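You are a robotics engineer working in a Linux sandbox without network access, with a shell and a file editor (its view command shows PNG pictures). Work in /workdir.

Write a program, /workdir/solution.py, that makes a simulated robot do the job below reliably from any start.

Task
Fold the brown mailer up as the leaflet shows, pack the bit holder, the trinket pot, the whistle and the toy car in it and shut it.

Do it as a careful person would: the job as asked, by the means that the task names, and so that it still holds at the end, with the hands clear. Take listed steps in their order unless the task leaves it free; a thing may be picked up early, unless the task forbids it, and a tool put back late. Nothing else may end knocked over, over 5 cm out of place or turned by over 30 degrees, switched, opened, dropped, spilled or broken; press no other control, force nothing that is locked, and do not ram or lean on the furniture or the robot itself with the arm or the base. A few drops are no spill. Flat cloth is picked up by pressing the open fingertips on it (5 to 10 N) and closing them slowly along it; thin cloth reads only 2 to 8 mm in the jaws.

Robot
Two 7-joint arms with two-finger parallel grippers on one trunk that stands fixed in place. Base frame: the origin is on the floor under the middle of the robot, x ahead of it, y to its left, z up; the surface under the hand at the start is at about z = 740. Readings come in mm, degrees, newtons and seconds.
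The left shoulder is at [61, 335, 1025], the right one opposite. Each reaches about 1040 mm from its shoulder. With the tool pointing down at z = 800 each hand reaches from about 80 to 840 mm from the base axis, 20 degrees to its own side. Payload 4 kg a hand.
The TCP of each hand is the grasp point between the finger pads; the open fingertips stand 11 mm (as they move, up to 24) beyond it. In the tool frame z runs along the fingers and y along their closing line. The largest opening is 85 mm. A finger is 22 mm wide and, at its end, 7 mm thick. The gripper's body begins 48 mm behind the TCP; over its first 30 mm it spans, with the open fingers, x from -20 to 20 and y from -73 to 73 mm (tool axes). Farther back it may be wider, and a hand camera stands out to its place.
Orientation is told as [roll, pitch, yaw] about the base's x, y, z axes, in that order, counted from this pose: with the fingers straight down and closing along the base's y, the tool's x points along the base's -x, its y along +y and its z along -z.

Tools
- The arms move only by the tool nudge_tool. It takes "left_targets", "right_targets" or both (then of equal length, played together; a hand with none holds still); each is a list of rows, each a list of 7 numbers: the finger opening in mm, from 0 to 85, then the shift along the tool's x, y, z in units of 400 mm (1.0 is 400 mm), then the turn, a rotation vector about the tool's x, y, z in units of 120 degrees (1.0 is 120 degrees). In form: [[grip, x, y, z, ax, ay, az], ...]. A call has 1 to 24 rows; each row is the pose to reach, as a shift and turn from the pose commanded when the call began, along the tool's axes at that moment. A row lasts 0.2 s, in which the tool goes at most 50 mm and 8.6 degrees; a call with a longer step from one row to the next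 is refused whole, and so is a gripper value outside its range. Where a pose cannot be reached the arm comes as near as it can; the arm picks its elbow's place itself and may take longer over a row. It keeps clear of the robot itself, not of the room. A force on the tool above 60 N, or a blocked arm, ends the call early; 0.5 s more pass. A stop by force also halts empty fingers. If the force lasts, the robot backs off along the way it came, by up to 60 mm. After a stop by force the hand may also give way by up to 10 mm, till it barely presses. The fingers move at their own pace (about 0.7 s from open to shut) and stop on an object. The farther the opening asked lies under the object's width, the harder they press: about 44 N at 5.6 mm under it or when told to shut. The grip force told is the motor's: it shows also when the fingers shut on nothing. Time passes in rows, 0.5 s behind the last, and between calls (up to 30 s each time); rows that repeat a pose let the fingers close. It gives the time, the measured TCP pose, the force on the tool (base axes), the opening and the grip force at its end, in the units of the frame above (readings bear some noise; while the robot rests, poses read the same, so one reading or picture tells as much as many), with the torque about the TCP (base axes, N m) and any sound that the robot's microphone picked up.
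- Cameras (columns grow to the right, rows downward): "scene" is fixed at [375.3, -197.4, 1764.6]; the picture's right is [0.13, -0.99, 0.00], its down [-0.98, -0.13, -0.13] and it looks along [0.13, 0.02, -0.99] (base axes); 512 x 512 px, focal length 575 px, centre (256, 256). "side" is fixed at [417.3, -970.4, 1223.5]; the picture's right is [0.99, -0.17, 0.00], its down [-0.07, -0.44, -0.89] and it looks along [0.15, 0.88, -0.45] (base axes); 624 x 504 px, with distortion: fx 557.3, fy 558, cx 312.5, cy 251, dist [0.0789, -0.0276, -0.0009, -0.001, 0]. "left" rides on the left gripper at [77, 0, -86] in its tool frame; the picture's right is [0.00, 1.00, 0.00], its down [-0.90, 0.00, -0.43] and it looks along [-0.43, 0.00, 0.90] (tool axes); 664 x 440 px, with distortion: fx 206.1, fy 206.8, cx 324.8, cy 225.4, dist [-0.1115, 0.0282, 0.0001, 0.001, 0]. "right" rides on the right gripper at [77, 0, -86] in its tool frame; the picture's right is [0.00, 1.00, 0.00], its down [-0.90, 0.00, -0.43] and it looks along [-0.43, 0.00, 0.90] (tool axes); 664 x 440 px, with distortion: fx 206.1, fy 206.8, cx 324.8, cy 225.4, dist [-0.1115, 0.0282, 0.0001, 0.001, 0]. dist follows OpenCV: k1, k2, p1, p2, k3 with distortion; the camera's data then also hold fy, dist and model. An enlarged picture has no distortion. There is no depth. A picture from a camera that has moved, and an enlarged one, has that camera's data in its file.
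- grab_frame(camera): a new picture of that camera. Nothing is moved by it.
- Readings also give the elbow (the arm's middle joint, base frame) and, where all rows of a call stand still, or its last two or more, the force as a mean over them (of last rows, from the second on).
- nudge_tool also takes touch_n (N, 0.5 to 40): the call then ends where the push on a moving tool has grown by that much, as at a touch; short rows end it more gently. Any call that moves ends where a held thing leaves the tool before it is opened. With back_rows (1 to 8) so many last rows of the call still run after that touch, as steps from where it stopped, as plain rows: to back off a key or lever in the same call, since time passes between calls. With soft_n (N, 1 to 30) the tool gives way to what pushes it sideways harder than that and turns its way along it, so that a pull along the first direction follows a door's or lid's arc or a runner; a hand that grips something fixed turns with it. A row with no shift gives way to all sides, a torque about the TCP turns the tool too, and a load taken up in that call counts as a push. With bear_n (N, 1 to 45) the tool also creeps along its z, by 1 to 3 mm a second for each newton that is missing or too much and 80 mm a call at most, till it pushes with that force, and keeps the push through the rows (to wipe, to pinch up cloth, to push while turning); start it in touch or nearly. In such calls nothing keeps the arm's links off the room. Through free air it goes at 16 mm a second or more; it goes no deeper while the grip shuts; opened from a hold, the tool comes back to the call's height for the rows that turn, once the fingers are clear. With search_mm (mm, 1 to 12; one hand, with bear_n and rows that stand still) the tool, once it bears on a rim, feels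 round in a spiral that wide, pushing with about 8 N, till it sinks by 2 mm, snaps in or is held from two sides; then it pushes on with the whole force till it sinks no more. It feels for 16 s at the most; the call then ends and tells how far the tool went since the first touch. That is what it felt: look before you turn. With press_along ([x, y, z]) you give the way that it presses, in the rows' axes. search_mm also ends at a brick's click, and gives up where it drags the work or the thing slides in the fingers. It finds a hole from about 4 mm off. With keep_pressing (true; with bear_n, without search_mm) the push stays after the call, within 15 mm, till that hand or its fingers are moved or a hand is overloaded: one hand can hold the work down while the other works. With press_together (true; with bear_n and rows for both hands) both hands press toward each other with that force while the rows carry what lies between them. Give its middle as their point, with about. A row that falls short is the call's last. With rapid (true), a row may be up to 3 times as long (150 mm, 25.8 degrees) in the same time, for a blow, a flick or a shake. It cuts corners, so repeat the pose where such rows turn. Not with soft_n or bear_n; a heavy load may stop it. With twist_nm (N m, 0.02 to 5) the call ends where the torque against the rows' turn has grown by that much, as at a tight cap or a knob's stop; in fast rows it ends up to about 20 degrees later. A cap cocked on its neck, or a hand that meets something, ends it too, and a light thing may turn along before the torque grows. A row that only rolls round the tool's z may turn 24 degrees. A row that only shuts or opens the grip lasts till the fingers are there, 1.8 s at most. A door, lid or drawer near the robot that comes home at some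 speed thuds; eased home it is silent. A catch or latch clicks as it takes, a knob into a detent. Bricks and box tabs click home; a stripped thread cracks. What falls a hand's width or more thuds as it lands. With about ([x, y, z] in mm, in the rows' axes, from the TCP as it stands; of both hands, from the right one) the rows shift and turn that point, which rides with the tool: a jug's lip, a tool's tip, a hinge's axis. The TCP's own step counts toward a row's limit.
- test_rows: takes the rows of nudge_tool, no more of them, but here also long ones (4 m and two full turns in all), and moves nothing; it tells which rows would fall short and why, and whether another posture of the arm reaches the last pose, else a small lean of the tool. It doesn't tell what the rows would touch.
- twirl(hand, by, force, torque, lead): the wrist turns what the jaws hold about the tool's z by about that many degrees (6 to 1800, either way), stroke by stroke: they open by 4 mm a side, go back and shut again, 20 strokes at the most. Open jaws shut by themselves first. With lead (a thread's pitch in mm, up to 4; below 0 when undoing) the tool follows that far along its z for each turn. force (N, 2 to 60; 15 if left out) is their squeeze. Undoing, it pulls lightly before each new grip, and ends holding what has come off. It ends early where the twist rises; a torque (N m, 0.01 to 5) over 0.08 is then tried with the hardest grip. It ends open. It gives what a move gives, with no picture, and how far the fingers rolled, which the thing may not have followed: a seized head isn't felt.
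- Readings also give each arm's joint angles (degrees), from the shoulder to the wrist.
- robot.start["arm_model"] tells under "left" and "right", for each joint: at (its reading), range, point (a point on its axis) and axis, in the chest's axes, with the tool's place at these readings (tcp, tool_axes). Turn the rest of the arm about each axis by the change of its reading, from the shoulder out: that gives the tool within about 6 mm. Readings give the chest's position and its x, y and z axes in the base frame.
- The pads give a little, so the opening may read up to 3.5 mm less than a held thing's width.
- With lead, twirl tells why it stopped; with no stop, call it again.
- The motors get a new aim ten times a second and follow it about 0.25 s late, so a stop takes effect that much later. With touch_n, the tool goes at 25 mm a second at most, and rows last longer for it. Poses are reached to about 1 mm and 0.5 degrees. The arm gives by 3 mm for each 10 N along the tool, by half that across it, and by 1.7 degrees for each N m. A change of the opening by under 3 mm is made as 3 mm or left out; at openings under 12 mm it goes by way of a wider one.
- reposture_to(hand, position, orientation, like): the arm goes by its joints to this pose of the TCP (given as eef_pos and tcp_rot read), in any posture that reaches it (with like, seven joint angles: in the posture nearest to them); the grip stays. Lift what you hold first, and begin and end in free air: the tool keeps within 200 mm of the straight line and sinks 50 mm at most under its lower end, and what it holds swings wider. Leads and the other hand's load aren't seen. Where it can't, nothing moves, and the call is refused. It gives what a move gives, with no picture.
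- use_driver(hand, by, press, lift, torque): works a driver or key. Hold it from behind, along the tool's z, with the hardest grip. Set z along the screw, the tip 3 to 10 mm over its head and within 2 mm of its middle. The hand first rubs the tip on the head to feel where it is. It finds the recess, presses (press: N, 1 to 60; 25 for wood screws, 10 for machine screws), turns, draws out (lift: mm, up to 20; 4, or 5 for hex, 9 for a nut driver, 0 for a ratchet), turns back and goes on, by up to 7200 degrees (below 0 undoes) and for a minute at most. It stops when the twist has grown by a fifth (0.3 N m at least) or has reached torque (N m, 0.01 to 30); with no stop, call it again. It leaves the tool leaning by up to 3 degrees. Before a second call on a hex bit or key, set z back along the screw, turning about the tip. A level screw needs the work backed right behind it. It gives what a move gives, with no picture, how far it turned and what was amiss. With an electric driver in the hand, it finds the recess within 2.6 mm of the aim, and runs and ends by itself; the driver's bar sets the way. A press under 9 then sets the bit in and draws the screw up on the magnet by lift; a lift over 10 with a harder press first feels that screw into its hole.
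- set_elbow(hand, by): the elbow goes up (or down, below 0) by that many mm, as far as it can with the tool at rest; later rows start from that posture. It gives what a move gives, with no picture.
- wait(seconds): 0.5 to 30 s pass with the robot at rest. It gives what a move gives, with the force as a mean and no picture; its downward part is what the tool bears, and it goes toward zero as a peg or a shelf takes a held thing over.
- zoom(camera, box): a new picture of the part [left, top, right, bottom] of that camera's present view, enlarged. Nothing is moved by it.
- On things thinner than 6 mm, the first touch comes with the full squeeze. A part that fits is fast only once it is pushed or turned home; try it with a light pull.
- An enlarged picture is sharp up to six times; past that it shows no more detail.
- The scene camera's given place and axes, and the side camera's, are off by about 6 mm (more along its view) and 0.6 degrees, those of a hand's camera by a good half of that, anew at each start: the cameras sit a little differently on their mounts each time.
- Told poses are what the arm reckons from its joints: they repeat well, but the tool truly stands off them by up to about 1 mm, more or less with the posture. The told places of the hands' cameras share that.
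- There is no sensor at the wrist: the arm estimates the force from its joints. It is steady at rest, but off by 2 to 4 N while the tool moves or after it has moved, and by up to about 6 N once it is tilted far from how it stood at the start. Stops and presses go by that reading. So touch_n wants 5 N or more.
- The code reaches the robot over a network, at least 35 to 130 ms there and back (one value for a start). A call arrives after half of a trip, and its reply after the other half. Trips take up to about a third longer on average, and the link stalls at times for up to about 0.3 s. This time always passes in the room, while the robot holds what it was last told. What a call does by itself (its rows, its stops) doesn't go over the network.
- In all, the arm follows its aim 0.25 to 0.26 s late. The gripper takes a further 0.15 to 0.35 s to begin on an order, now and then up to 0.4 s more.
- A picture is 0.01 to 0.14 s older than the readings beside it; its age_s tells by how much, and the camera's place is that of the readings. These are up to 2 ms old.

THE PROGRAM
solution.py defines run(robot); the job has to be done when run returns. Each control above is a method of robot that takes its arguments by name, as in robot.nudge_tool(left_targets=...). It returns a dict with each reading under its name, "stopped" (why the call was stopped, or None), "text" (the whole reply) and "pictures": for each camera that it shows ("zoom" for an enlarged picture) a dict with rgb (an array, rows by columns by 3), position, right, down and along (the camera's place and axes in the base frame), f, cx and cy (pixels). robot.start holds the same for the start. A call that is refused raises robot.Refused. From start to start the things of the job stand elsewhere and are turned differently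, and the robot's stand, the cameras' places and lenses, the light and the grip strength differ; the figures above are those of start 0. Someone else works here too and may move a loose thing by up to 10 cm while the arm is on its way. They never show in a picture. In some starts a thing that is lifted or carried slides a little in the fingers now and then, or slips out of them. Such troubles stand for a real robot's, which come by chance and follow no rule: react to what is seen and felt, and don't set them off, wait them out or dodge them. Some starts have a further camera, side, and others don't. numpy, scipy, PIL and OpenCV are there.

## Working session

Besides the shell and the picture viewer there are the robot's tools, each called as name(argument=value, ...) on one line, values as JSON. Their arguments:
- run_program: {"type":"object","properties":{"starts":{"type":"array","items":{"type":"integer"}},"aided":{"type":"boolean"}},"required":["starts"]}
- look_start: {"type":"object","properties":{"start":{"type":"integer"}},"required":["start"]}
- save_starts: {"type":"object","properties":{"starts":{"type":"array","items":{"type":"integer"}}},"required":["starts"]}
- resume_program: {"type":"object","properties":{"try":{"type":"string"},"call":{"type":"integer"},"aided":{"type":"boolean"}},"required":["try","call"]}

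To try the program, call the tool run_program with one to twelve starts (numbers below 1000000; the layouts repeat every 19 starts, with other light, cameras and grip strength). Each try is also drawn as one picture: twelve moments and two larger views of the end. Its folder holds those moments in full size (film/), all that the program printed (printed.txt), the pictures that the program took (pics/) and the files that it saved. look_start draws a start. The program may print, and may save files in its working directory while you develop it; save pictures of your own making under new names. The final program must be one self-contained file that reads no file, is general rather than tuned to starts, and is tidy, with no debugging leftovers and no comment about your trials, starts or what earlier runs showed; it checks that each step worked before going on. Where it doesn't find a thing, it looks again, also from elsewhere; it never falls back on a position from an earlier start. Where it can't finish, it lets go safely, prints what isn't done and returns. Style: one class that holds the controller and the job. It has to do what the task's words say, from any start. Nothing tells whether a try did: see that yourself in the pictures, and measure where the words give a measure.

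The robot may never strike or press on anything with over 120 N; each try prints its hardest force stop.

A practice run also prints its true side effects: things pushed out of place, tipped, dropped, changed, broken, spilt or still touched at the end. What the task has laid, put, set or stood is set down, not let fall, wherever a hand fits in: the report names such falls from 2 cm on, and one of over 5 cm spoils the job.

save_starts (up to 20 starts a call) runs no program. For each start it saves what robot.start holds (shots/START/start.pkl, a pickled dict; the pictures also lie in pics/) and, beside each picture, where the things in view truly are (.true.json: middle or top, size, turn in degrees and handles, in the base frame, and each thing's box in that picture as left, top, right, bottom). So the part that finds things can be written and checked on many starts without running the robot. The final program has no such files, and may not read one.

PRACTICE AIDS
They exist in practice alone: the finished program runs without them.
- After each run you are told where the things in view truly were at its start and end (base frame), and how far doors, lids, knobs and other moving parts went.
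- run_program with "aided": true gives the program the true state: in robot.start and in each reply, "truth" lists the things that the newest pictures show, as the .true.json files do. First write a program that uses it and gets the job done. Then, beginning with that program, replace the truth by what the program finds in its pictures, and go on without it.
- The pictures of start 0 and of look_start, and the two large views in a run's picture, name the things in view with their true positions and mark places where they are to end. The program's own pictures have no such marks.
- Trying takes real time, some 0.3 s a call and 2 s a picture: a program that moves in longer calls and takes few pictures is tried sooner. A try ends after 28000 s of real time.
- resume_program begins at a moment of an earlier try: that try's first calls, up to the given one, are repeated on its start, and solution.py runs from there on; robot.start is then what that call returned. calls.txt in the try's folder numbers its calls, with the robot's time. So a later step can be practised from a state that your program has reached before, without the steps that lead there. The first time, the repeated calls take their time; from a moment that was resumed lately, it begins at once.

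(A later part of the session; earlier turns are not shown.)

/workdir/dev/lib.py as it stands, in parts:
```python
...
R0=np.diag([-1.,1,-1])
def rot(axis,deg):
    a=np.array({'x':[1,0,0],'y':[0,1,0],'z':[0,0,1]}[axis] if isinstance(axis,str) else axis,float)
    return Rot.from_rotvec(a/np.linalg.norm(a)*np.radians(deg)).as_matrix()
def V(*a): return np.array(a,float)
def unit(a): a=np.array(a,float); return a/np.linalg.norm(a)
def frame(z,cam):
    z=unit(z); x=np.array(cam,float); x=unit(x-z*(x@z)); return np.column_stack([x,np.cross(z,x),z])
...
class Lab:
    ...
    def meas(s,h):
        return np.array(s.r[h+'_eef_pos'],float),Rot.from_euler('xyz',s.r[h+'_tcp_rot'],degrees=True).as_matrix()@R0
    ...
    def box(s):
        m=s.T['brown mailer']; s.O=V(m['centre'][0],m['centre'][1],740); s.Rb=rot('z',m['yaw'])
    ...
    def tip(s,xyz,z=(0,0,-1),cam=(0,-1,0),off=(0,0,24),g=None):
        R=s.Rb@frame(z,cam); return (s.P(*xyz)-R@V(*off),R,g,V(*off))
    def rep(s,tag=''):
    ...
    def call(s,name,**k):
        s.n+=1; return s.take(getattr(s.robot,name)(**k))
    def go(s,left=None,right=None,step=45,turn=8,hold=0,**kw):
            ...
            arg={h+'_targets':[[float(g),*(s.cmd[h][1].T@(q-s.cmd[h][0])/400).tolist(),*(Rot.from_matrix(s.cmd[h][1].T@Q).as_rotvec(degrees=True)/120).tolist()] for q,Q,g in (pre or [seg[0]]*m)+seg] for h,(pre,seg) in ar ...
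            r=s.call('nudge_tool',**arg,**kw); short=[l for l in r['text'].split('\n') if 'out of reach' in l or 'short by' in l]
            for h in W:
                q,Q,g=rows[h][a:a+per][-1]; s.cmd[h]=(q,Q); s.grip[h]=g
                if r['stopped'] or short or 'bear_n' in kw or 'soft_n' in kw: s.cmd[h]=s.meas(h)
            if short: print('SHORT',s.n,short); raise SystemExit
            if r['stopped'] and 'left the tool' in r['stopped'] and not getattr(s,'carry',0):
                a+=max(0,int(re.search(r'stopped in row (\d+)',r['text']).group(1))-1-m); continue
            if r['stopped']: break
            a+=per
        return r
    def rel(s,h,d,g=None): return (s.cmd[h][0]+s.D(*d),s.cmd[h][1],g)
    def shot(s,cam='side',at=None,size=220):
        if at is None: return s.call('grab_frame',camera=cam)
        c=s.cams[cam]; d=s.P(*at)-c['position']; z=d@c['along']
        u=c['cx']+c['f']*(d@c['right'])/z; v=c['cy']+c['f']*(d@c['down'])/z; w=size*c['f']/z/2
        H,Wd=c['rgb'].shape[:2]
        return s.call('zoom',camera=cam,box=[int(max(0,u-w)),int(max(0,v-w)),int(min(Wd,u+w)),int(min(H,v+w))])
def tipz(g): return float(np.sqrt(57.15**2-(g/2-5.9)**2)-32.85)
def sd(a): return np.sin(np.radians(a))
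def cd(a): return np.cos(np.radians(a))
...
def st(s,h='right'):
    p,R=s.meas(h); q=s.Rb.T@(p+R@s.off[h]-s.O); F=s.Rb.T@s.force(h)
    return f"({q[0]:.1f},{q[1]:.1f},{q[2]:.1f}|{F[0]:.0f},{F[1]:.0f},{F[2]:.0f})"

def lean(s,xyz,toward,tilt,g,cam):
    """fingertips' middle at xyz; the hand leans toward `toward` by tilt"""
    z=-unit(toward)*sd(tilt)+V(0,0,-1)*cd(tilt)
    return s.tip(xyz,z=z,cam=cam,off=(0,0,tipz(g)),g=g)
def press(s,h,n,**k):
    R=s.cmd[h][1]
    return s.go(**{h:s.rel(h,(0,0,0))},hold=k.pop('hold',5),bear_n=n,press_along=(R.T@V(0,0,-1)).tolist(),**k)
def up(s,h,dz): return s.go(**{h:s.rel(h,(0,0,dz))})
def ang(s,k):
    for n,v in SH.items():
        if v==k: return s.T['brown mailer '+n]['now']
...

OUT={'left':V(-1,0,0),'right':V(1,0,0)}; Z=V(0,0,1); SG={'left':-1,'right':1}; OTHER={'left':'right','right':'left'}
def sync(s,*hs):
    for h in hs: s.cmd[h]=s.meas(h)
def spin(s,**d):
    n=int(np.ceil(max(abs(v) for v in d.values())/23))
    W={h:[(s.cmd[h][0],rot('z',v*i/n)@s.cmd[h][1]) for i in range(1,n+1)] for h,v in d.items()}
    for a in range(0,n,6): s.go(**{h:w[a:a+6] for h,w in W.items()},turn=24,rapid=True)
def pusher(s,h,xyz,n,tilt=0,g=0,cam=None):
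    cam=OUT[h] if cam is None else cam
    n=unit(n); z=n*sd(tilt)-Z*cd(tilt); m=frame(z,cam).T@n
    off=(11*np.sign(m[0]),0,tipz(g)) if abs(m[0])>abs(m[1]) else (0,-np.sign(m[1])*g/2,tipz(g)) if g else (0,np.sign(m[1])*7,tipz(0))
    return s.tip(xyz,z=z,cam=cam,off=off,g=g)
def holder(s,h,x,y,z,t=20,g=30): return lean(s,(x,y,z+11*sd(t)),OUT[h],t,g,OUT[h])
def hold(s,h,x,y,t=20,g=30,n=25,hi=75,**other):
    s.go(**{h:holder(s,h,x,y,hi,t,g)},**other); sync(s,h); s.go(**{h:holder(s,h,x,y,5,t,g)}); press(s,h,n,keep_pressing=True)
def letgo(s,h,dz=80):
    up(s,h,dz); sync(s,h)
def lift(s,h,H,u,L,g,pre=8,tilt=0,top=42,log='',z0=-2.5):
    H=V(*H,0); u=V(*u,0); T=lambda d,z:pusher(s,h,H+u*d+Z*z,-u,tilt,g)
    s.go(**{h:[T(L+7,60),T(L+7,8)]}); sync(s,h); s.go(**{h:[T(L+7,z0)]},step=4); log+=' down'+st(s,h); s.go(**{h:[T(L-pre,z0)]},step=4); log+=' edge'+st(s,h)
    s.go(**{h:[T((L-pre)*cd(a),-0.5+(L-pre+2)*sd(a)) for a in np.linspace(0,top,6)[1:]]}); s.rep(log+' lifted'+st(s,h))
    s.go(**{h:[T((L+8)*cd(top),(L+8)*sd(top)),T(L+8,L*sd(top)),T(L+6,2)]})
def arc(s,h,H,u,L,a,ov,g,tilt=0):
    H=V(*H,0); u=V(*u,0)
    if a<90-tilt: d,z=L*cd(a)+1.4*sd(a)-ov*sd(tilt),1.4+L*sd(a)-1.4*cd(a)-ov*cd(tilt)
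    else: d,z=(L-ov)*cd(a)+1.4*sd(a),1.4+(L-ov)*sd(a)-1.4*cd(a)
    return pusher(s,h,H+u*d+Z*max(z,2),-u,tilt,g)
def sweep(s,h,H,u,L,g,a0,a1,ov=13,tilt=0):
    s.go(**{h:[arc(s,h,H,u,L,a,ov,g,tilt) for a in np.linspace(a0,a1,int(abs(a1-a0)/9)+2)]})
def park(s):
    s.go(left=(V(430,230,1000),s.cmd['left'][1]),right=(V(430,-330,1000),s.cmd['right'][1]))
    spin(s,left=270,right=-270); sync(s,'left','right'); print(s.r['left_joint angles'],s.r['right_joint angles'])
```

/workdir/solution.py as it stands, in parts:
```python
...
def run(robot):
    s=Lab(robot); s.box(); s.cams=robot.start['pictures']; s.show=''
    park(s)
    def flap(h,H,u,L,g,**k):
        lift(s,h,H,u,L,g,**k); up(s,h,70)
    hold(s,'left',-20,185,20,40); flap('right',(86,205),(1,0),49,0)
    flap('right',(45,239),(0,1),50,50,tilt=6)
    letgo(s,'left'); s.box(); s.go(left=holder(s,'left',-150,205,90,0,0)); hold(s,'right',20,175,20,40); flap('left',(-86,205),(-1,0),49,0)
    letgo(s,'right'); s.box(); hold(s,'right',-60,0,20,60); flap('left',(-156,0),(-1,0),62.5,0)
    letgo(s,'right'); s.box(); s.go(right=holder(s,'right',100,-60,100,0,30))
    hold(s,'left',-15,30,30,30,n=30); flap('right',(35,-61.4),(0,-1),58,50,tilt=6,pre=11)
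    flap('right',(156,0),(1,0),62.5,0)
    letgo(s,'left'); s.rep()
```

run_program(starts=[6,25], aided=true)

```text
start 6: the program ran to its end; ended at 89 s after 60 calls; force stops 1, the hardest at 60 N; side effects: none; picture: runs/024_start6/film.png
truly, at the start (base frame, mm): brown mailer middle [388.0, -100.0, 741.0], turned -89.0 degrees; bit holder middle [373.0, 219.0, 753.0], turned -91.0 degrees; brown mailer inside top [392.0, -100.0, 743.0], turned -89.0 degrees; trinket pot middle [471.0, 197.0, 753.0], turned -84.0 degrees; whistle middle [423.0, 237.0, 752.0], turned -99.0 degrees; toy car middle [532.0, 217.0, 754.0], turned -88.0 degrees; brown mailer lid middle [567.0, -97.0, 741.0], turned to -0.0 degrees (shut 90.0, open 0.0); brown mailer back wall middle [478.0, -99.0, 741.0], turned to -0.0 degrees (shut 90.0, open 0.0); brown mailer right lid wing middle [570.0, -206.0, 741.0], turned to 0.0 degrees (shut 90.0, open 0.0); brown mailer right back ear middle [479.0, -221.0, 741.0], turned to 0.0 degrees (shut 90.0, open 0.0); brown mailer tuck flap middle [652.0, -96.0, 741.0], turned to -0.0 degrees (shut 90.0, open 0.0); order tray middle [447.0, 219.0, 746.0], turned -94.0 degrees; brown mailer left lid wing middle [567.0, 11.0, 741.0], turned to 0.0 degrees (shut 90.0, open 0.0); brown mailer right outer wall middle [389.0, -228.0, 741.0], turned to 0.0 degrees (shut 90.0, open 0.0); brown mailer left back ear middle [475.0, 23.0, 741.0], turned to 0.0 degrees (shut 90.0, open 0.0); brown mailer right wall top middle [390.0, -260.0, 741.0], turned to 0.0 degrees (shut 90.0, open 0.0)
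truly, at the end (base frame, mm): brown mailer middle [392.0, -99.0, 741.0], turned -89.0 degrees; bit holder middle [374.0, 203.0, 753.0], turned -91.0 degrees; brown mailer inside top [396.0, -99.0, 743.0], turned -89.0 degrees; trinket pot middle [471.0, 181.0, 753.0], turned -84.0 degrees; whistle middle [423.0, 221.0, 752.0], turned -99.0 degrees; toy car middle [533.0, 201.0, 754.0], turned -88.0 degrees; brown mailer right inner wall middle [396.0, -290.0, 750.0], turned to 14.9 degrees (shut 90.0, open 0.0); brown mailer right wall top middle [395.0, -259.0, 742.0], turned to 1.2 degrees (shut 90.0, open 0.0); brown mailer back wall middle [482.0, -97.0, 742.0], turned to 0.0 degrees (shut 90.0, open 0.0); brown mailer right outer wall middle [394.0, -227.0, 742.0], turned to 0.1 degrees (shut 90.0, open 0.0); brown mailer left outer wall middle [389.0, 28.0, 742.0], turned to 0.0 degrees (shut 90.0, open 0.0); mailing box lid middle [385.0, -483.0, 810.0], turned to -0.0 degrees (shut 0.0, open 120.0); brown mailer left back ear middle [478.0, 25.0, 742.0], turned to 0.1 degrees (shut 90.0, open 0.0); brown mailer front wall middle [301.0, -101.0, 742.0], turned to 0.0 degrees (shut 90.0, open 0.0); brown mailer right front ear middle [305.0, -223.0, 742.0], turned to 0.0 degrees (shut 90.0, open 0.0); brown mailer left wall top middle [388.0, 61.0, 742.0], turned to -0.0 degrees (shut 90.0, open 0.0)
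truly, parts that move: brown mailer lid turns from 90 (shut) to 0 (open) degrees: -0 at the start, -0 to -0 on the way, -0 at the end; brown mailer back wall turns from 90 (shut) to 0 (open) degrees: -0 at the start, -0 to -0 on the way, 0 at the end; brown mailer right lid wing turns from 90 (shut) to 0 (open) degrees: 0 at the start, 0 to 38.5 on the way, 14.5 at the end; brown mailer right back ear turns from 90 (shut) to 0 (open) degrees: 0 at the start, 0 to 0.1 on the way, 0.1 at the end; brown mailer tuck flap turns from 90 (shut) to 0 (open) degrees: -0 at the start, -0 to 36.9 on the way, 13 at the end; brown mailer left lid wing turns from 90 (shut) to 0 (open) degrees: 0 at the start, 0 to 38.2 on the way, 14.3 at the end; brown mailer right outer wall turns from 90 (shut) to 0 (open) degrees: 0 at the start, 0 to 0.4 on the way, 0.1 at the end; brown mailer left back ear turns from 90 (shut) to 0 (open) degrees: 0 at the start, 0 to 0.1 on the way, 0.1 at the end
[70.2, 46.3, 102.6, 102.1, -44.9, 90.6, -52.9] [56.2, 48.6, 107.1, 104.5, -45.9, 92.7, -34.2]
[10]  down(141.9,205.0,-0.6|1,1,4) edge(136.0,204.8,-0.5|13,-0,3) lifted(125.9,204.7,30.0|12,-1,7) box=[388.0, -100.0, 742.0],-89.0,0 Rw=38
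[16]  down(45.2,296.0,-0.2|2,0,6) edge(46.1,287.4,-0.6|2,12,1) lifted(46.6,275.3,31.5|3,10,3) box=[386.0, -99.0, 742.0],-90.0,0 tuck=37 Rw=14
[28]  down(-141.3,204.2,-0.1|-1,-0,4) edge(-135.6,205.0,-0.5|-12,-2,6) lifted(-124.9,205.9,29.9|-11,-1,5) box=[387.0, -98.0, 742.0],-90.0,0 tuck=13 Lw=38 Rw=14
[39]  down(-225.0,0.4,11.0|-3,-8,47) edge(-215.3,3.9,10.9|-12,-2,45) lifted(-196.2,-0.3,33.3|-0,-0,-0) box=[387.0, -98.0, 741.0],-90.0,0 
[50]  down(34.5,-126.4,-0.1|1,1,8) edge(35.7,-115.8,-0.3|2,-11,11) lifted(34.8,-96.1,31.9|1,1,-0) box=[393.0, -100.0, 741.0],-89.0,0  stops so far: 1, the hardest at 60 N
[56]  down(224.6,-0.1,-0.4|1,0,5) edge(220.4,-0.2,-0.5|18,-3,7) lifted(198.1,-0.2,37.1|6,1,2)  Rt=16 Ri=39 stops so far: 1, the hardest at 60 N
[60]  box=[392.0, -99.0, 741.0],-89.0,0 Rt=1 Ri=15 stops so far: 1, the hardest at 60 N

start 25: the program ran to its end; ended at 6 s after 2 calls; force stops 0; side effects: none; picture: runs/024_start25/film.png
truly, at the start (base frame, mm): brown mailer middle [388.0, -100.0, 741.0], turned -89.0 degrees; bit holder middle [373.0, 219.0, 753.0], turned -91.0 degrees; brown mailer inside top [392.0, -100.0, 743.0], turned -89.0 degrees; trinket pot middle [471.0, 197.0, 753.0], turned -84.0 degrees; whistle middle [423.0, 237.0, 752.0], turned -99.0 degrees; toy car middle [532.0, 217.0, 754.0], turned -88.0 degrees; brown mailer lid middle [567.0, -98.0, 741.0], turned to -0.0 degrees (shut 90.0, open 0.0); brown mailer back wall middle [478.0, -99.0, 741.0], turned to -0.0 degrees (shut 90.0, open 0.0); brown mailer left lid wing middle [567.0, 11.0, 741.0], turned to 0.0 degrees (shut 90.0, open 0.0); brown mailer tuck flap middle [652.0, -96.0, 741.0], turned to -0.0 degrees (shut 90.0, open 0.0); brown mailer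 left back ear middle [475.0, 23.0, 741.0], turned to 0.0 degrees (shut 90.0, open 0.0); brown mailer right lid wing middle [570.0, -206.0, 741.0], turned to 0.0 degrees (shut 90.0, open 0.0); brown mailer right back ear middle [479.0, -221.0, 741.0], turned to 0.0 degrees (shut 90.0, open 0.0); brown mailer left outer wall middle [386.0, 27.0, 741.0], turned to 0.0 degrees (shut 90.0, open 0.0); brown mailer left wall top middle [385.0, 60.0, 741.0], turned to 0.0 degrees (shut 90.0, open 0.0); brown mailer right outer wall middle [389.0, -228.0, 741.0], turned to 0.0 degrees (shut 90.0, open 0.0)
truly, at the end (base frame, mm): brown mailer middle [388.0, -100.0, 741.0], turned -89.0 degrees; bit holder middle [373.0, 219.0, 753.0], turned -91.0 degrees; brown mailer inside top [392.0, -100.0, 743.0], turned -89.0 degrees; trinket pot middle [471.0, 197.0, 753.0], turned -84.0 degrees; whistle middle [423.0, 237.0, 752.0], turned -99.0 degrees; toy car middle [532.0, 217.0, 754.0], turned -88.0 degrees; mailing box lid middle [384.0, -483.0, 810.0], turned to -0.0 degrees (shut 0.0, open 120.0); order tray middle [447.0, 218.0, 746.0], turned -94.0 degrees; brown mailer right inner wall middle [390.0, -292.0, 741.0], turned to 0.0 degrees (shut 90.0, open 0.0); brown mailer right wall top middle [390.0, -260.0, 741.0], turned to 0.0 degrees (shut 90.0, open 0.0); brown mailer right outer wall middle [389.0, -228.0, 741.0], turned to 0.0 degrees (shut 90.0, open 0.0); brown mailer right back ear middle [479.0, -221.0, 741.0], turned to 0.0 degrees (shut 90.0, open 0.0); mailing box middle [387.0, -495.0, 775.0], turned -169.0 degrees; brown mailer left inner wall middle [385.0, 91.0, 741.0], turned to 0.0 degrees (shut 90.0, open 0.0); brown mailer right front ear middle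 [300.0, -224.0, 741.0], turned to -0.0 degrees (shut 90.0, open 0.0); brown mailer left wall top middle [385.0, 60.0, 741.0], turned to 0.0 degrees (shut 90.0, open 0.0)
truly, parts that move: brown mailer lid turns from 90 (shut) to 0 (open) degrees: -0 at the start, -0 to -0 on the way, -0 at the end; brown mailer back wall turns from 90 (shut) to 0 (open) degrees: -0 at the start, -0 to -0 on the way, -0 at the end; brown mailer left lid wing turns from 90 (shut) to 0 (open) degrees: 0 at the start, 0 to 0 on the way, 0 at the end; brown mailer tuck flap turns from 90 (shut) to 0 (open) degrees: -0 at the start, -0 to -0 on the way, -0 at the end; brown mailer left back ear turns from 90 (shut) to 0 (open) degrees: 0 at the start, 0 to 0 on the way, 0 at the end; brown mailer right lid wing turns from 90 (shut) to 0 (open) degrees: 0 at the start, 0 to 0 on the way, 0 at the end; brown mailer right back ear turns from 90 (shut) to 0 (open) degrees: 0 at the start, 0 to 0 on the way, 0 at the end; brown mailer left outer wall turns from 90 (shut) to 0 (open) degrees: 0 at the start, 0 to 0 on the way, 0 at the end
SHORT 2 ['left hand out of reach, approached as far as the arm can: row 3 (row 3: joint 6, 7 at its end (1 is at the shoulder); short by 1.0 mm and 15.0 degrees)']
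```

```bash
cd /workdir && sed -n 38,52p runs/024_start6/calls.txt | cut -c1-200; ls runs/024_start6 runs/024_start6/film
```

```text
38 57.6 s nudge_tool
39 59.2 s nudge_tool
40 60.6 s nudge_tool
41 61.7 s nudge_tool
42 62.6 s nudge_tool
43 64.3 s nudge_tool
44 66.7 s nudge_tool
45 67.8 s nudge_tool
46 69.5 s nudge_tool
47 71.1 s nudge_tool
48 72.3 s nudge_tool
49 73.8 s nudge_tool
50 76.1 s nudge_tool
51 77.4 s nudge_tool
52 78.5 s nudge_tool
runs/024_start6:
calls.txt
film
film.png
pics
printed.txt
solution.py

runs/024_start6/film:
00_0s.png
01_7s.png
02_19s.png
03_24s.png
04_35s.png
05_41s.png
06_53s.png
07_59s.png
08_70s.png
09_76s.png
10_87s.png
11_89s.png
```

View /workdir/runs/024_start6/film.png

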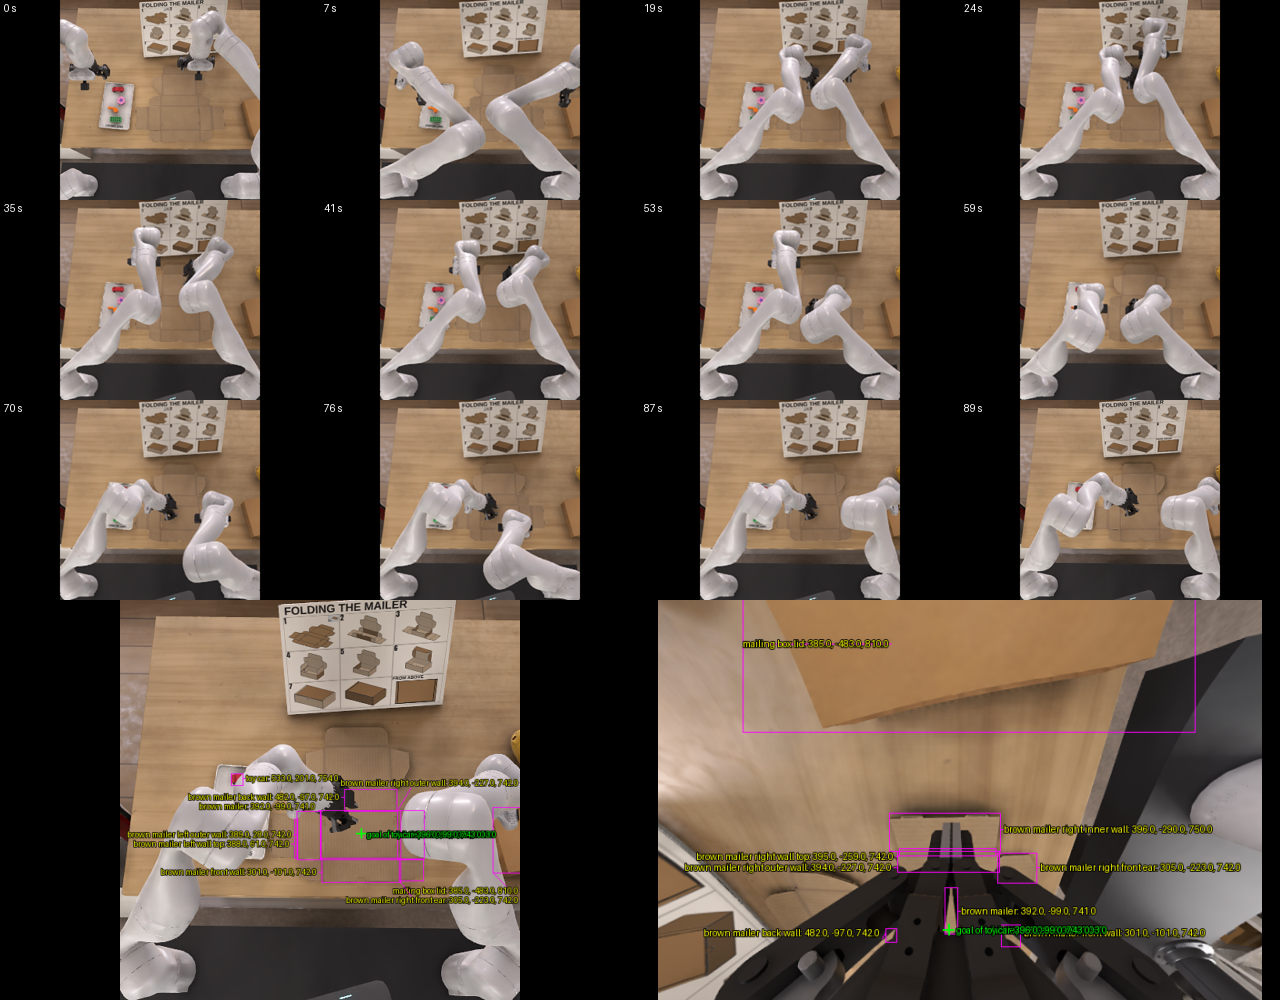

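```bash
cd /workdir && python3 - <<'E'
s=open('dev/lib.py').read()
s=s[:s.index("\nOUT={'left'")]
s=s.replace("            if r['stopped']: break","            if r['stopped']:\n                if 'touch_n' not in kw: print('STOP',s.n,r['stopped'][:150])\n                break")
s+='''
OUT={'left':V(-1,0,0),'right':V(1,0,0)}; Z=V(0,0,1); SG={'left':-1,'right':1}; OTHER={'left':'right','right':'left'}
def sync(s,*hs):
    for h in hs: s.cmd[h]=s.meas(h)
def joints(s): return ' '.join(str([int(a) for a in s.r[h+'_joint angles']]) for h in('left','right'))
def posture(s,h,p,R,j7,j3=-30):
    e=Rot.from_matrix(R@R0).as_euler('xyz',degrees=True)
    s.call('reposture_to',hand=h,position=list(map(float,p)),orientation=e.tolist(),like=[5,25,j3,85,13,75,j7]); sync(s,h)
def pusher(s,h,xyz,n,tilt=0,g=0,side=0):
    n=unit(n); z=n*sd(tilt)-Z*cd(tilt); z=rot('y',SG[h]*side)@z; cam=-OUT[h]; m=frame(z,cam).T@n
    off=(11*np.sign(m[0]),0,tipz(g)) if abs(m[0])>abs(m[1]) else (0,-np.sign(m[1])*g/2,tipz(g)) if g else (0,np.sign(m[1])*7,tipz(0))
    return s.tip(xyz,z=z,cam=cam,off=off,g=g)
def holder(s,h,x,y,z,t=30,g=30): return lean(s,(x,y,z+11*sd(t)),OUT[h],t,g,-OUT[h])
def hold(s,h,x,y,t=30,g=30,n=25,hi=75,**other):
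    s.go(**{h:holder(s,h,x,y,hi,t,g)},**other); sync(s,h); s.go(**{h:holder(s,h,x,y,5,t,g)}); press(s,h,n,keep_pressing=True)
def letgo(s,h,dz=80):
    up(s,h,dz); sync(s,h)
def lift(s,h,H,u,L,g,pre=8,tilt=0,top=42,log='',z0=-2.5):
    H=V(*H,0); u=V(*u,0); T=lambda d,z:pusher(s,h,H+u*d+Z*z,-u,tilt,g)
    s.go(**{h:[T(L+7,70),T(L+7,8)]}); sync(s,h); s.go(**{h:[T(L+7,z0),T(L-pre,z0)]},step=4); log+=' edge'+st(s,h)
    s.go(**{h:[T((L-pre)*cd(a),-0.5+(L-pre+2)*sd(a)) for a in np.linspace(0,top,6)[1:]]}); s.rep(log+' lifted'+st(s,h))
    s.go(**{h:[T((L+8)*cd(top),(L+8)*sd(top)),T(L+8,L*sd(top)),T(L+6,2)]})
def arc(s,h,H,u,L,a,ov,g,tilt=0,side=0):
    H=V(*H,0); u=V(*u,0)
    if a<90-tilt: d,z=L*cd(a)+1.4*sd(a)-ov*sd(tilt),1.4+L*sd(a)-1.4*cd(a)-ov*cd(tilt)
    else: d,z=(L-ov)*cd(a)+1.4*sd(a),1.4+(L-ov)*sd(a)-1.4*cd(a)
    return pusher(s,h,H+u*d+Z*max(z,2),-u,tilt,g,side)
def sweep(s,h,H,u,L,g,a0,a1,ov=13,tilt=0,out=20):
    o=lambda a:np.interp(a,[50,120],[0,out])
    s.go(**{h:[arc(s,h,H,u,L,a,ov,g,*((tilt+o(a),0) if u[0] else (tilt,o(a)))) for a in np.linspace(a0,a1,int(abs(a1-a0)/9)+2)]})
def park(s):
    posture(s,'right',V(430,-330,1000),rot('z',-90)@R0,70); posture(s,'left',V(430,200,1000),rot('z',90)@R0,60); print(joints(s),s.r['time_s'])
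def flap(s,h,H,u,L,g,tilt=0,**k):
    lift(s,h,H,u,L,g,tilt=tilt,**k); sweep(s,h,H,u,L,g,12,130,tilt=tilt); s.rep('over'+st(s,h))
    s.call('wait',seconds=6); sweep(s,h,H,u,L,g,130,60,tilt=tilt); up(s,h,60); s.rep('set')
def ear(s,h,fb,r=42,top=130,t=45):
    sg=SG[h]; H=V(sg*95,fb*67.5,36)
    def E(a,dz=0,gap=0):
        psi=np.interp(a,[60,130],[0,25]); d=V(sg*cd(a),-fb*sd(a),0); n=V(sg*sd(a),fb*cd(a),0); w=V(sg*cd(psi),-fb*sd(psi),0)
        return s.tip(H+r*d+n*(1.4+gap+7*abs(cd(a+psi)))+Z*dz,z=-w*sd(t)-Z*cd(t),cam=-w,off=(11,0,24),g=0)
    s.go(**{h:[E(0,70,14),E(0,0,14)]}); sync(s,h)
    s.go(**{h:[E(a) for a in np.linspace(0,top,14)]}); s.rep('ear'+st(s,h)); s.call('wait',seconds=6)
    s.go(**{h:[E(a) for a in np.linspace(top,60,7)]+[E(60,0,15),E(60,60,30)]}); s.rep('set')
'''
open('dev/lib.py','w').write(s)
E
cat > dev/e6.py <<'E'
def run(robot):
    s=Lab(robot); s.box(); s.cams=robot.start['pictures']; s.show=''
    park(s)
    hold(s,'right',30,185,30,40); flap(s,'left',(-86,205),(-1,0),49,0); print(joints(s))
    letgo(s,'right'); s.box()
    s.go(right=holder(s,'right',150,205,90,0,0)); hold(s,'left',-20,170,30,40); flap(s,'right',(86,205),(1,0),49,0); print(joints(s))
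    flap(s,'right',(45,239),(0,1),50,50,tilt=6); print(joints(s))
    letgo(s,'left'); s.box(); s.go(right=holder(s,'right',100,-60,100,0,30))
    hold(s,'left',-15,30,35,30,n=30); flap(s,'right',(35,-61.4),(0,-1),58,50,tilt=6,pre=11); print(joints(s))
    letgo(s,'left'); s.box(); s.rep('flat done'); s.shot('side',(0,40,60),500)
E
cat dev/lib.py dev/e6.py > solution.py
```

```text
(no output)
```

run_program(starts=[6], aided=true)

```text
start 6: the program ran to its end; ended at 117 s after 53 calls; force stops 0; side effects: none; picture: runs/025_start6/film.png
truly, at the start (base frame, mm): brown mailer middle [388.0, -100.0, 741.0], turned -89.0 degrees; bit holder middle [373.0, 219.0, 753.0], turned -91.0 degrees; brown mailer inside top [392.0, -100.0, 743.0], turned -89.0 degrees; trinket pot middle [471.0, 197.0, 753.0], turned -84.0 degrees; whistle middle [423.0, 237.0, 752.0], turned -99.0 degrees; toy car middle [532.0, 217.0, 754.0], turned -88.0 degrees; brown mailer lid middle [567.0, -97.0, 741.0], turned to -0.0 degrees (shut 90.0, open 0.0); brown mailer back wall middle [478.0, -99.0, 741.0], turned to -0.0 degrees (shut 90.0, open 0.0); brown mailer right lid wing middle [570.0, -206.0, 741.0], turned to 0.0 degrees (shut 90.0, open 0.0); brown mailer right back ear middle [479.0, -221.0, 741.0], turned to 0.0 degrees (shut 90.0, open 0.0); brown mailer tuck flap middle [652.0, -96.0, 741.0], turned to -0.0 degrees (shut 90.0, open 0.0); order tray middle [447.0, 219.0, 746.0], turned -94.0 degrees; brown mailer left lid wing middle [567.0, 11.0, 741.0], turned to 0.0 degrees (shut 90.0, open 0.0); brown mailer right outer wall middle [389.0, -228.0, 741.0], turned to 0.0 degrees (shut 90.0, open 0.0); brown mailer left back ear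 middle [475.0, 23.0, 741.0], turned to 0.0 degrees (shut 90.0, open 0.0); brown mailer right wall top middle [390.0, -260.0, 741.0], turned to 0.0 degrees (shut 90.0, open 0.0)
truly, at the end (base frame, mm): brown mailer middle [387.0, -98.0, 742.0], turned -90.0 degrees; bit holder middle [373.0, 219.0, 753.0], turned -91.0 degrees; brown mailer inside top [391.0, -98.0, 743.0], turned -90.0 degrees; trinket pot middle [471.0, 197.0, 753.0], turned -84.0 degrees; whistle middle [423.0, 237.0, 752.0], turned -99.0 degrees; toy car middle [532.0, 217.0, 754.0], turned -88.0 degrees; brown mailer back wall middle [477.0, -98.0, 742.0], turned to -0.0 degrees (shut 90.0, open 0.0); brown mailer front wall middle [296.0, -98.0, 742.0], turned to 0.0 degrees (shut 90.0, open 0.0); brown mailer left outer wall middle [386.0, 29.0, 742.0], turned to 0.0 degrees (shut 90.0, open 0.0); brown mailer right front ear middle [298.0, -221.0, 742.0], turned to 0.0 degrees (shut 90.0, open 0.0); brown mailer left back ear middle [476.0, 24.0, 742.0], turned to 0.0 degrees (shut 90.0, open 0.0); brown mailer right outer wall middle [387.0, -226.0, 742.0], turned to 0.0 degrees (shut 90.0, open 0.0); brown mailer left wall top middle [386.0, 62.0, 742.0], turned to -0.0 degrees (shut 90.0, open 0.0); brown mailer lid middle [566.0, -98.0, 742.0], turned to -0.0 degrees (shut 90.0, open 0.0); brown mailer left front ear middle [297.0, 24.0, 742.0], turned to 0.0 degrees (shut 90.0, open 0.0); brown mailer right wall top middle [387.0, -258.0, 742.0], turned to -0.0 degrees (shut 90.0, open 0.0)
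truly, parts that move: brown mailer lid turns from 90 (shut) to 0 (open) degrees: -0 at the start, -0 to -0 on the way, -0 at the end; brown mailer back wall turns from 90 (shut) to 0 (open) degrees: -0 at the start, -0 to -0 on the way, -0 at the end; brown mailer right lid wing turns from 90 (shut) to 0 (open) degrees: 0 at the start, 0 to 130.6 on the way, 76.1 at the end; brown mailer right back ear turns from 90 (shut) to 0 (open) degrees: 0 at the start, 0 to 0 on the way, 0 at the end; brown mailer tuck flap turns from 90 (shut) to 0 (open) degrees: -0 at the start, -0 to 4.7 on the way, 4.7 at the end; brown mailer left lid wing turns from 90 (shut) to 0 (open) degrees: 0 at the start, 0 to 0.1 on the way, 0.1 at the end; brown mailer right outer wall turns from 90 (shut) to 0 (open) degrees: 0 at the start, 0 to 0 on the way, 0 at the end; brown mailer left back ear turns from 90 (shut) to 0 (open) degrees: 0 at the start, 0 to 0 on the way, 0 at the end
[-3, 16, -30, 97, 9, 67, 61] [-16, 12, -19, 102, 4, 66, 85] 8.8
[8]  edge(-134.6,207.0,-0.2|-10,-2,7) lifted(-117.4,205.2,27.9|-2,0,-0) box=[388.0, -100.0, 742.0],-89.0,0 
[10] over(-64.7,204.9,30.2|-1,1,-0)  
[13] set  
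[17, 52, -23, 65, 18, 64, 49] [-12, 56, -28, 90, -12, 36, 96]
[22]  edge(136.3,205.2,-0.7|12,-1,4) lifted(125.3,205.4,31.0|11,-1,7)  Rw=40
[24] over(63.6,204.4,30.8|1,1,2)  Rw=131
[27] set  Rw=76
[5, 61, -37, 82, 9, 29, 59] [3, 43, -12, 81, 6, 56, 75]
[30]  edge(46.1,288.0,-0.4|1,12,0) lifted(45.6,270.0,28.8|2,1,0) box=[386.0, -99.0, 742.0],-90.0,0 tuck=4 Rw=76
[32] over(45.5,216.3,30.4|1,0,1)  tuck=5 Rw=76
[35] set  tuck=5 Rw=76
[5, 61, -37, 82, 9, 29, 59] [11, 53, -11, 58, 4, 73, 70]
STOP 38 stopped in row 7 (right hand): the arm was blocked (hand on the other arm); the commanded pose is now the measured one
[45]  edge(35.0,-105.5,-4.1|3,-2,12) lifted(34.5,-96.6,32.8|0,1,-0) box=[387.0, -99.0, 741.0],-90.0,0  stops so far: 1
[47] over(34.5,-33.8,36.9|1,0,1)   stops so far: 1
[50] set   stops so far: 1
[5, 55, -40, 111, 9, 3, 55] [23, 16, -17, 129, 14, 28, 37]
[52] flat done box=[387.0, -98.0, 742.0],-90.0,0  stops so far: 1
```

```bash
cd /workdir && cat > dev/e7.py <<'E'
def run(robot):
    s=Lab(robot); s.box(); s.cams=robot.start['pictures']; s.show=''
    park(s)
    hold(s,'left',-15,30,35,30,n=30)
    def trial(tag,T,pre,z0=-2.5,zu=-0.3):
        E=-119.4
        s.go(right=[T(E-6,8)],hold=2); sync(s,'right'); s.go(right=[T(E-6,z0),T(E+pre,z0)],step=5); o=f'{tag} pre{pre} '+st(s)
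        if zu is not None: s.go(right=T(E+pre,zu)); o+=st(s)
        s.go(right=T(E+pre+0.7,9.5),step=5); o+=st(s)+f" F={ang(s,'F')}"
        s.call('wait',seconds=1); o+=f" {ang(s,'F')}"
        s.go(right=[T(E+pre,2),T(E-6,2)],step=8); print(o,ang(s,'F'),s.seen['brown mailer']['centre'])
    for tag,t,g in (('back',-2,0),('pad',2.5,85)):
        T=lambda y,z:pusher(s,'right',(45,y,z),(0,1,0),t,g)
        s.go(right=T(-126,50),hold=3)
        for pre in (8,12,16): trial(tag,T,pre)
    up(s,'right',120)
    def side(t):
        z=V(0,1,0)*sd(t)-Z*cd(t); return lambda y,zz:s.tip((45,y,zz),z=z,cam=(0,-1,0),off=(-11,0,24),g=0)
    s.go(right=side(-2)(-126,130)); s.go(right=side(-2)(-126,50))
    for pre in (8,12,16): trial('side-2',side(-2),pre)
    trial('side-6',side(-6),12); trial('side-2 deep',side(-2),12,-4.5,-2)
    trial('side-2 nounload',side(-2),12,-2.5,None)
E
cat dev/lib.py dev/e7.py > solution.py
```

```text
(no output)
```

run_program(starts=[6], aided=true)

```text
start 6: the program ran to its end; ended at 115 s after 81 calls; force stops 0; side effects: order box is still touched; picture: runs/026_start6/film.png
truly, at the start (base frame, mm): brown mailer middle [388.0, -100.0, 741.0], turned -89.0 degrees; bit holder middle [373.0, 219.0, 753.0], turned -91.0 degrees; brown mailer inside top [392.0, -100.0, 743.0], turned -89.0 degrees; trinket pot middle [471.0, 197.0, 753.0], turned -84.0 degrees; whistle middle [423.0, 237.0, 752.0], turned -99.0 degrees; toy car middle [532.0, 217.0, 754.0], turned -88.0 degrees; brown mailer lid middle [567.0, -97.0, 741.0], turned to -0.0 degrees (shut 90.0, open 0.0); brown mailer back wall middle [478.0, -99.0, 741.0], turned to -0.0 degrees (shut 90.0, open 0.0); brown mailer right lid wing middle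 [570.0, -206.0, 741.0], turned to 0.0 degrees (shut 90.0, open 0.0); brown mailer right back ear middle [479.0, -221.0, 741.0], turned to 0.0 degrees (shut 90.0, open 0.0); brown mailer tuck flap middle [652.0, -96.0, 741.0], turned to -0.0 degrees (shut 90.0, open 0.0); order tray middle [447.0, 219.0, 746.0], turned -94.0 degrees; brown mailer left lid wing middle [567.0, 11.0, 741.0], turned to 0.0 degrees (shut 90.0, open 0.0); brown mailer right outer wall middle [389.0, -228.0, 741.0], turned to 0.0 degrees (shut 90.0, open 0.0); brown mailer left back ear middle [475.0, 23.0, 741.0], turned to 0.0 degrees (shut 90.0, open 0.0); brown mailer right wall top middle [390.0, -260.0, 741.0], turned to 0.0 degrees (shut 90.0, open 0.0)
truly, at the end (base frame, mm): brown mailer middle [398.0, -103.0, 741.0], turned -86.0 degrees; bit holder middle [373.0, 219.0, 753.0], turned -91.0 degrees; brown mailer inside top [402.0, -102.0, 743.0], turned -86.0 degrees; trinket pot middle [471.0, 197.0, 753.0], turned -84.0 degrees; whistle middle [423.0, 237.0, 752.0], turned -99.0 degrees; toy car middle [532.0, 217.0, 754.0], turned -88.0 degrees; brown mailer front wall middle [308.0, -110.0, 741.0], turned to -0.0 degrees (shut 90.0, open 0.0); brown mailer back wall middle [488.0, -96.0, 741.0], turned to 0.0 degrees (shut 90.0, open 0.0); brown mailer left outer wall middle [388.0, 24.0, 742.0], turned to 0.1 degrees (shut 90.0, open 0.0); brown mailer right front ear middle [318.0, -231.0, 742.0], turned to 0.0 degrees (shut 90.0, open 0.0); brown mailer left back ear middle [477.0, 26.0, 742.0], turned to 0.1 degrees (shut 90.0, open 0.0); brown mailer left wall top middle [386.0, 57.0, 742.0], turned to -0.0 degrees (shut 90.0, open 0.0); brown mailer left front ear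 middle [299.0, 12.0, 742.0], turned to 0.0 degrees (shut 90.0, open 0.0); brown mailer lid middle [577.0, -89.0, 742.0], turned to -0.0 degrees (shut 90.0, open 0.0); brown mailer right outer wall middle [407.0, -230.0, 742.0], turned to 0.0 degrees (shut 90.0, open 0.0); brown mailer right back ear middle [496.0, -218.0, 742.0], turned to 0.0 degrees (shut 90.0, open 0.0)
truly, parts that move: brown mailer lid turns from 90 (shut) to 0 (open) degrees: -0 at the start, -0 to -0 on the way, -0 at the end; brown mailer back wall turns from 90 (shut) to 0 (open) degrees: -0 at the start, -0 to -0 on the way, 0 at the end; brown mailer right lid wing turns from 90 (shut) to 0 (open) degrees: 0 at the start, 0 to 0 on the way, 0 at the end; brown mailer right back ear turns from 90 (shut) to 0 (open) degrees: 0 at the start, 0 to 0 on the way, 0 at the end; brown mailer tuck flap turns from 90 (shut) to 0 (open) degrees: -0 at the start, -0 to -0 on the way, -0 at the end; brown mailer left lid wing turns from 90 (shut) to 0 (open) degrees: 0 at the start, 0 to 0 on the way, 0 at the end; brown mailer right outer wall turns from 90 (shut) to 0 (open) degrees: 0 at the start, 0 to 0 on the way, 0 at the end; brown mailer left back ear turns from 90 (shut) to 0 (open) degrees: 0 at the start, 0 to 0.1 on the way, 0.1 at the end
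[-3, 16, -29, 98, 9, 67, 61] [-16, 12, -19, 101, 4, 66, 85] 8.8
back pre8 (46.6,-117.2,-0.2|1,-9,10)(47.2,-116.5,-0.6|0,-7,2)(48.1,-114.6,7.6|4,-5,-2) F=7.4 7.5 1.0 [391.0, -101.0, 741.0]
back pre12 (45.8,-114.2,-0.5|-0,-12,9)(45.9,-114.0,-0.5|1,-10,4)(47.0,-111.4,7.1|3,-6,-1) F=8.0 8.0 1.3 [393.0, -101.0, 741.0]
back pre16 (45.0,-112.2,-0.6|-1,-13,11)(45.9,-110.8,-0.4|-1,-10,7)(46.8,-108.7,6.9|2,-7,-2) F=8.1 8.1 1.3 [395.0, -102.0, 741.0]
pad pre8 (45.3,-113.8,-0.2|2,-4,7)(45.3,-111.8,-0.1|1,-2,2)(44.6,-110.4,10.1|0,0,-1) F=1.3 1.3 1.3 [395.0, -102.0, 741.0]
pad pre12 (45.0,-110.9,-0.4|-0,-7,8)(45.0,-110.8,-0.4|-1,-7,3)(45.5,-110.1,7.8|2,-4,-1) F=7.8 7.8 1.3 [396.0, -102.0, 741.0]
pad pre16 (45.3,-110.4,-0.3|1,-12,9)(45.9,-109.5,-0.1|1,-9,5)(46.9,-107.6,8.0|3,-7,-3) F=9.3 9.3 1.1 [397.0, -102.0, 741.0]
side-2 pre8 (44.5,-113.3,-0.3|2,-5,8)(44.2,-111.4,-0.2|4,0,1)(44.8,-110.8,9.3|1,1,-1) F=1.1 1.1 1.1 [397.0, -102.0, 741.0]
side-2 pre12 (44.8,-110.1,-0.4|3,-4,9)(44.6,-108.9,-0.3|3,-1,2)(45.1,-107.1,10.1|2,0,-1) F=0.7 0.7 -0.0 [397.0, -103.0, 741.0]
side-2 pre16 (45.7,-108.7,-0.2|1,-8,8)(45.7,-108.6,-0.3|0,-7,2)(45.0,-103.3,9.1|2,-1,-0) F=0.5 0.5 -0.0 [398.0, -103.0, 741.0]
side-6 pre12 (44.6,-109.4,-0.4|2,-3,6)(45.1,-108.8,-0.4|1,-4,1)(44.9,-106.4,9.9|2,1,-1) F=1.2 1.2 -0.0 [398.0, -103.0, 741.0]
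side-2 deep pre12 (45.6,-112.8,-0.3|2,-11,16)(45.3,-109.3,-0.4|2,-2,7)(45.2,-106.4,8.9|1,1,1) F=0.8 0.8 -0.0 [398.0, -103.0, 741.0]
side-2 nounload pre12 (45.7,-110.9,-0.2|2,-6,12)(45.1,-106.4,9.2|1,1,1) F=1.1 1.1 -0.0 [398.0, -103.0, 741.0]
```

```bash
cd /workdir && python3 - <<'E'
s=open('dev/lib.py').read()
a=s.index("def pusher(s,"); b=s.index("def holder(s,")
s=s[:a]+'''def pusher(s,h,xyz,n,tilt=0,g=0,side=0,cam=None):
    n=unit(n); z=n*sd(tilt)-Z*cd(tilt); z=rot('y',SG[h]*side)@z
    if cam is None: cam=V(0,1,0) if n[0] else -OUT[h]
    m=frame(z,cam).T@n
    return s.tip(xyz,z=z,cam=cam,off=(0,-np.sign(m[1])*g/2,tipz(g)) if g else (0,np.sign(m[1])*7,tipz(0)),g=g)
def standby(s,h,y,cam='in',x=180,z=130,g=0):
    return s.tip((SG[h]*x,y,z),cam={'in':-OUT[h],'fwd':V(0,1,0),'back':V(0,-1,0)}[cam],g=g)
def fast(s,**k): return s.go(step=100,turn=18,rapid=True,**k)
'''+s[b:]
a=s.index("def lift(s,"); b=s.index("def park(s)")
s=s[:a]+'''def lift(s,h,H,u,L,pre=9,top=42,log='',cam=None):
    H=V(*H,0); u=V(*u,0); T=lambda d,z:pusher(s,h,H+u*d+Z*z,-u,-2,cam=cam)
    s.go(**{h:[T(L+6,70),T(L+6,8)]}); sync(s,h); s.go(**{h:[T(L+6,-2.5),T(L-pre,-2),T(L-pre,-1),T(L-pre,0)]},step=5); log+=' edge'+st(s,h)
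    s.go(**{h:[T((L-pre)*cd(a),(L-pre+2)*sd(a)) for a in np.linspace(0,top,7)[1:]]}); s.rep(log+' lifted'+st(s,h))
    s.go(**{h:[T((L+8)*cd(top),(L+8)*sd(top)),T(L+8,L*sd(top)),T(L+6,2)]})
def arc(s,h,H,u,L,a,ov,tilt=0,side=0,cam=None):
    H=V(*H,0); u=V(*u,0)
    if a<90-tilt: d,z=L*cd(a)+1.4*sd(a)-ov*sd(tilt),1.4+L*sd(a)-1.4*cd(a)-ov*cd(tilt)
    else: d,z=(L-ov)*cd(a)+1.4*sd(a),1.4+(L-ov)*sd(a)-1.4*cd(a)
    return pusher(s,h,H+u*d+Z*max(z,2),-u,tilt,0,side,cam)
def sweep(s,h,H,u,L,a0,a1,ov=13,tilt=0,out=20):
    o=lambda a:np.interp(a,[50,120],[0,out])
    s.go(**{h:[arc(s,h,H,u,L,a,ov,*((tilt+o(a),0) if u[0] else (tilt,o(a)))) for a in np.linspace(a0,a1,int(abs(a1-a0)/9)+2)]})
'''+s[b:]
a=s.index("def flap(s,"); b=s.index("def ear(s,")
s=s[:a]+'''def flap(s,h,H,u,L,**k):
    lift(s,h,H,u,L,**k); sweep(s,h,H,u,L,12,130); s.rep('over'+st(s,h))
    s.call('wait',seconds=6); sweep(s,h,H,u,L,130,60); up(s,h,60); s.rep('set')
'''+s[b:]
open('dev/lib.py','w').write(s)
E
cat > dev/e6.py <<'E'
def run(robot):
    s=Lab(robot); s.box(); s.cams=robot.start['pictures']; s.show=''
    park(s)
    fast(s,left=standby(s,'left',200,'fwd'),right=standby(s,'right',185))
    hold(s,'right',30,185,30,40,n=30); flap(s,'left',(-86,205),(-1,0),49); print(joints(s))
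    letgo(s,'right'); s.box()
    fast(s,left=standby(s,'left',165),right=standby(s,'right',200,'fwd'))
    hold(s,'left',-20,160,30,40,n=30); flap(s,'right',(86,205),(1,0),49); print(joints(s))
    fast(s,right=standby(s,'right',270,x=120))
    flap(s,'right',(40,239),(0,1),50); print(joints(s))
    fast(s,right=standby(s,'right',230)); letgo(s,'left'); s.box(); fast(s,right=standby(s,'right',-110,x=120))
    hold(s,'left',-15,30,35,30,n=35); flap(s,'right',(35,-61.4),(0,-1),58); print(joints(s))
    fast(s,right=standby(s,'right',-60))
    letgo(s,'left'); s.box(); s.rep('flat done'); s.shot('side',(0,40,60),500)
E
cat dev/lib.py dev/e6.py > solution.py
```

```text
(no output)
```

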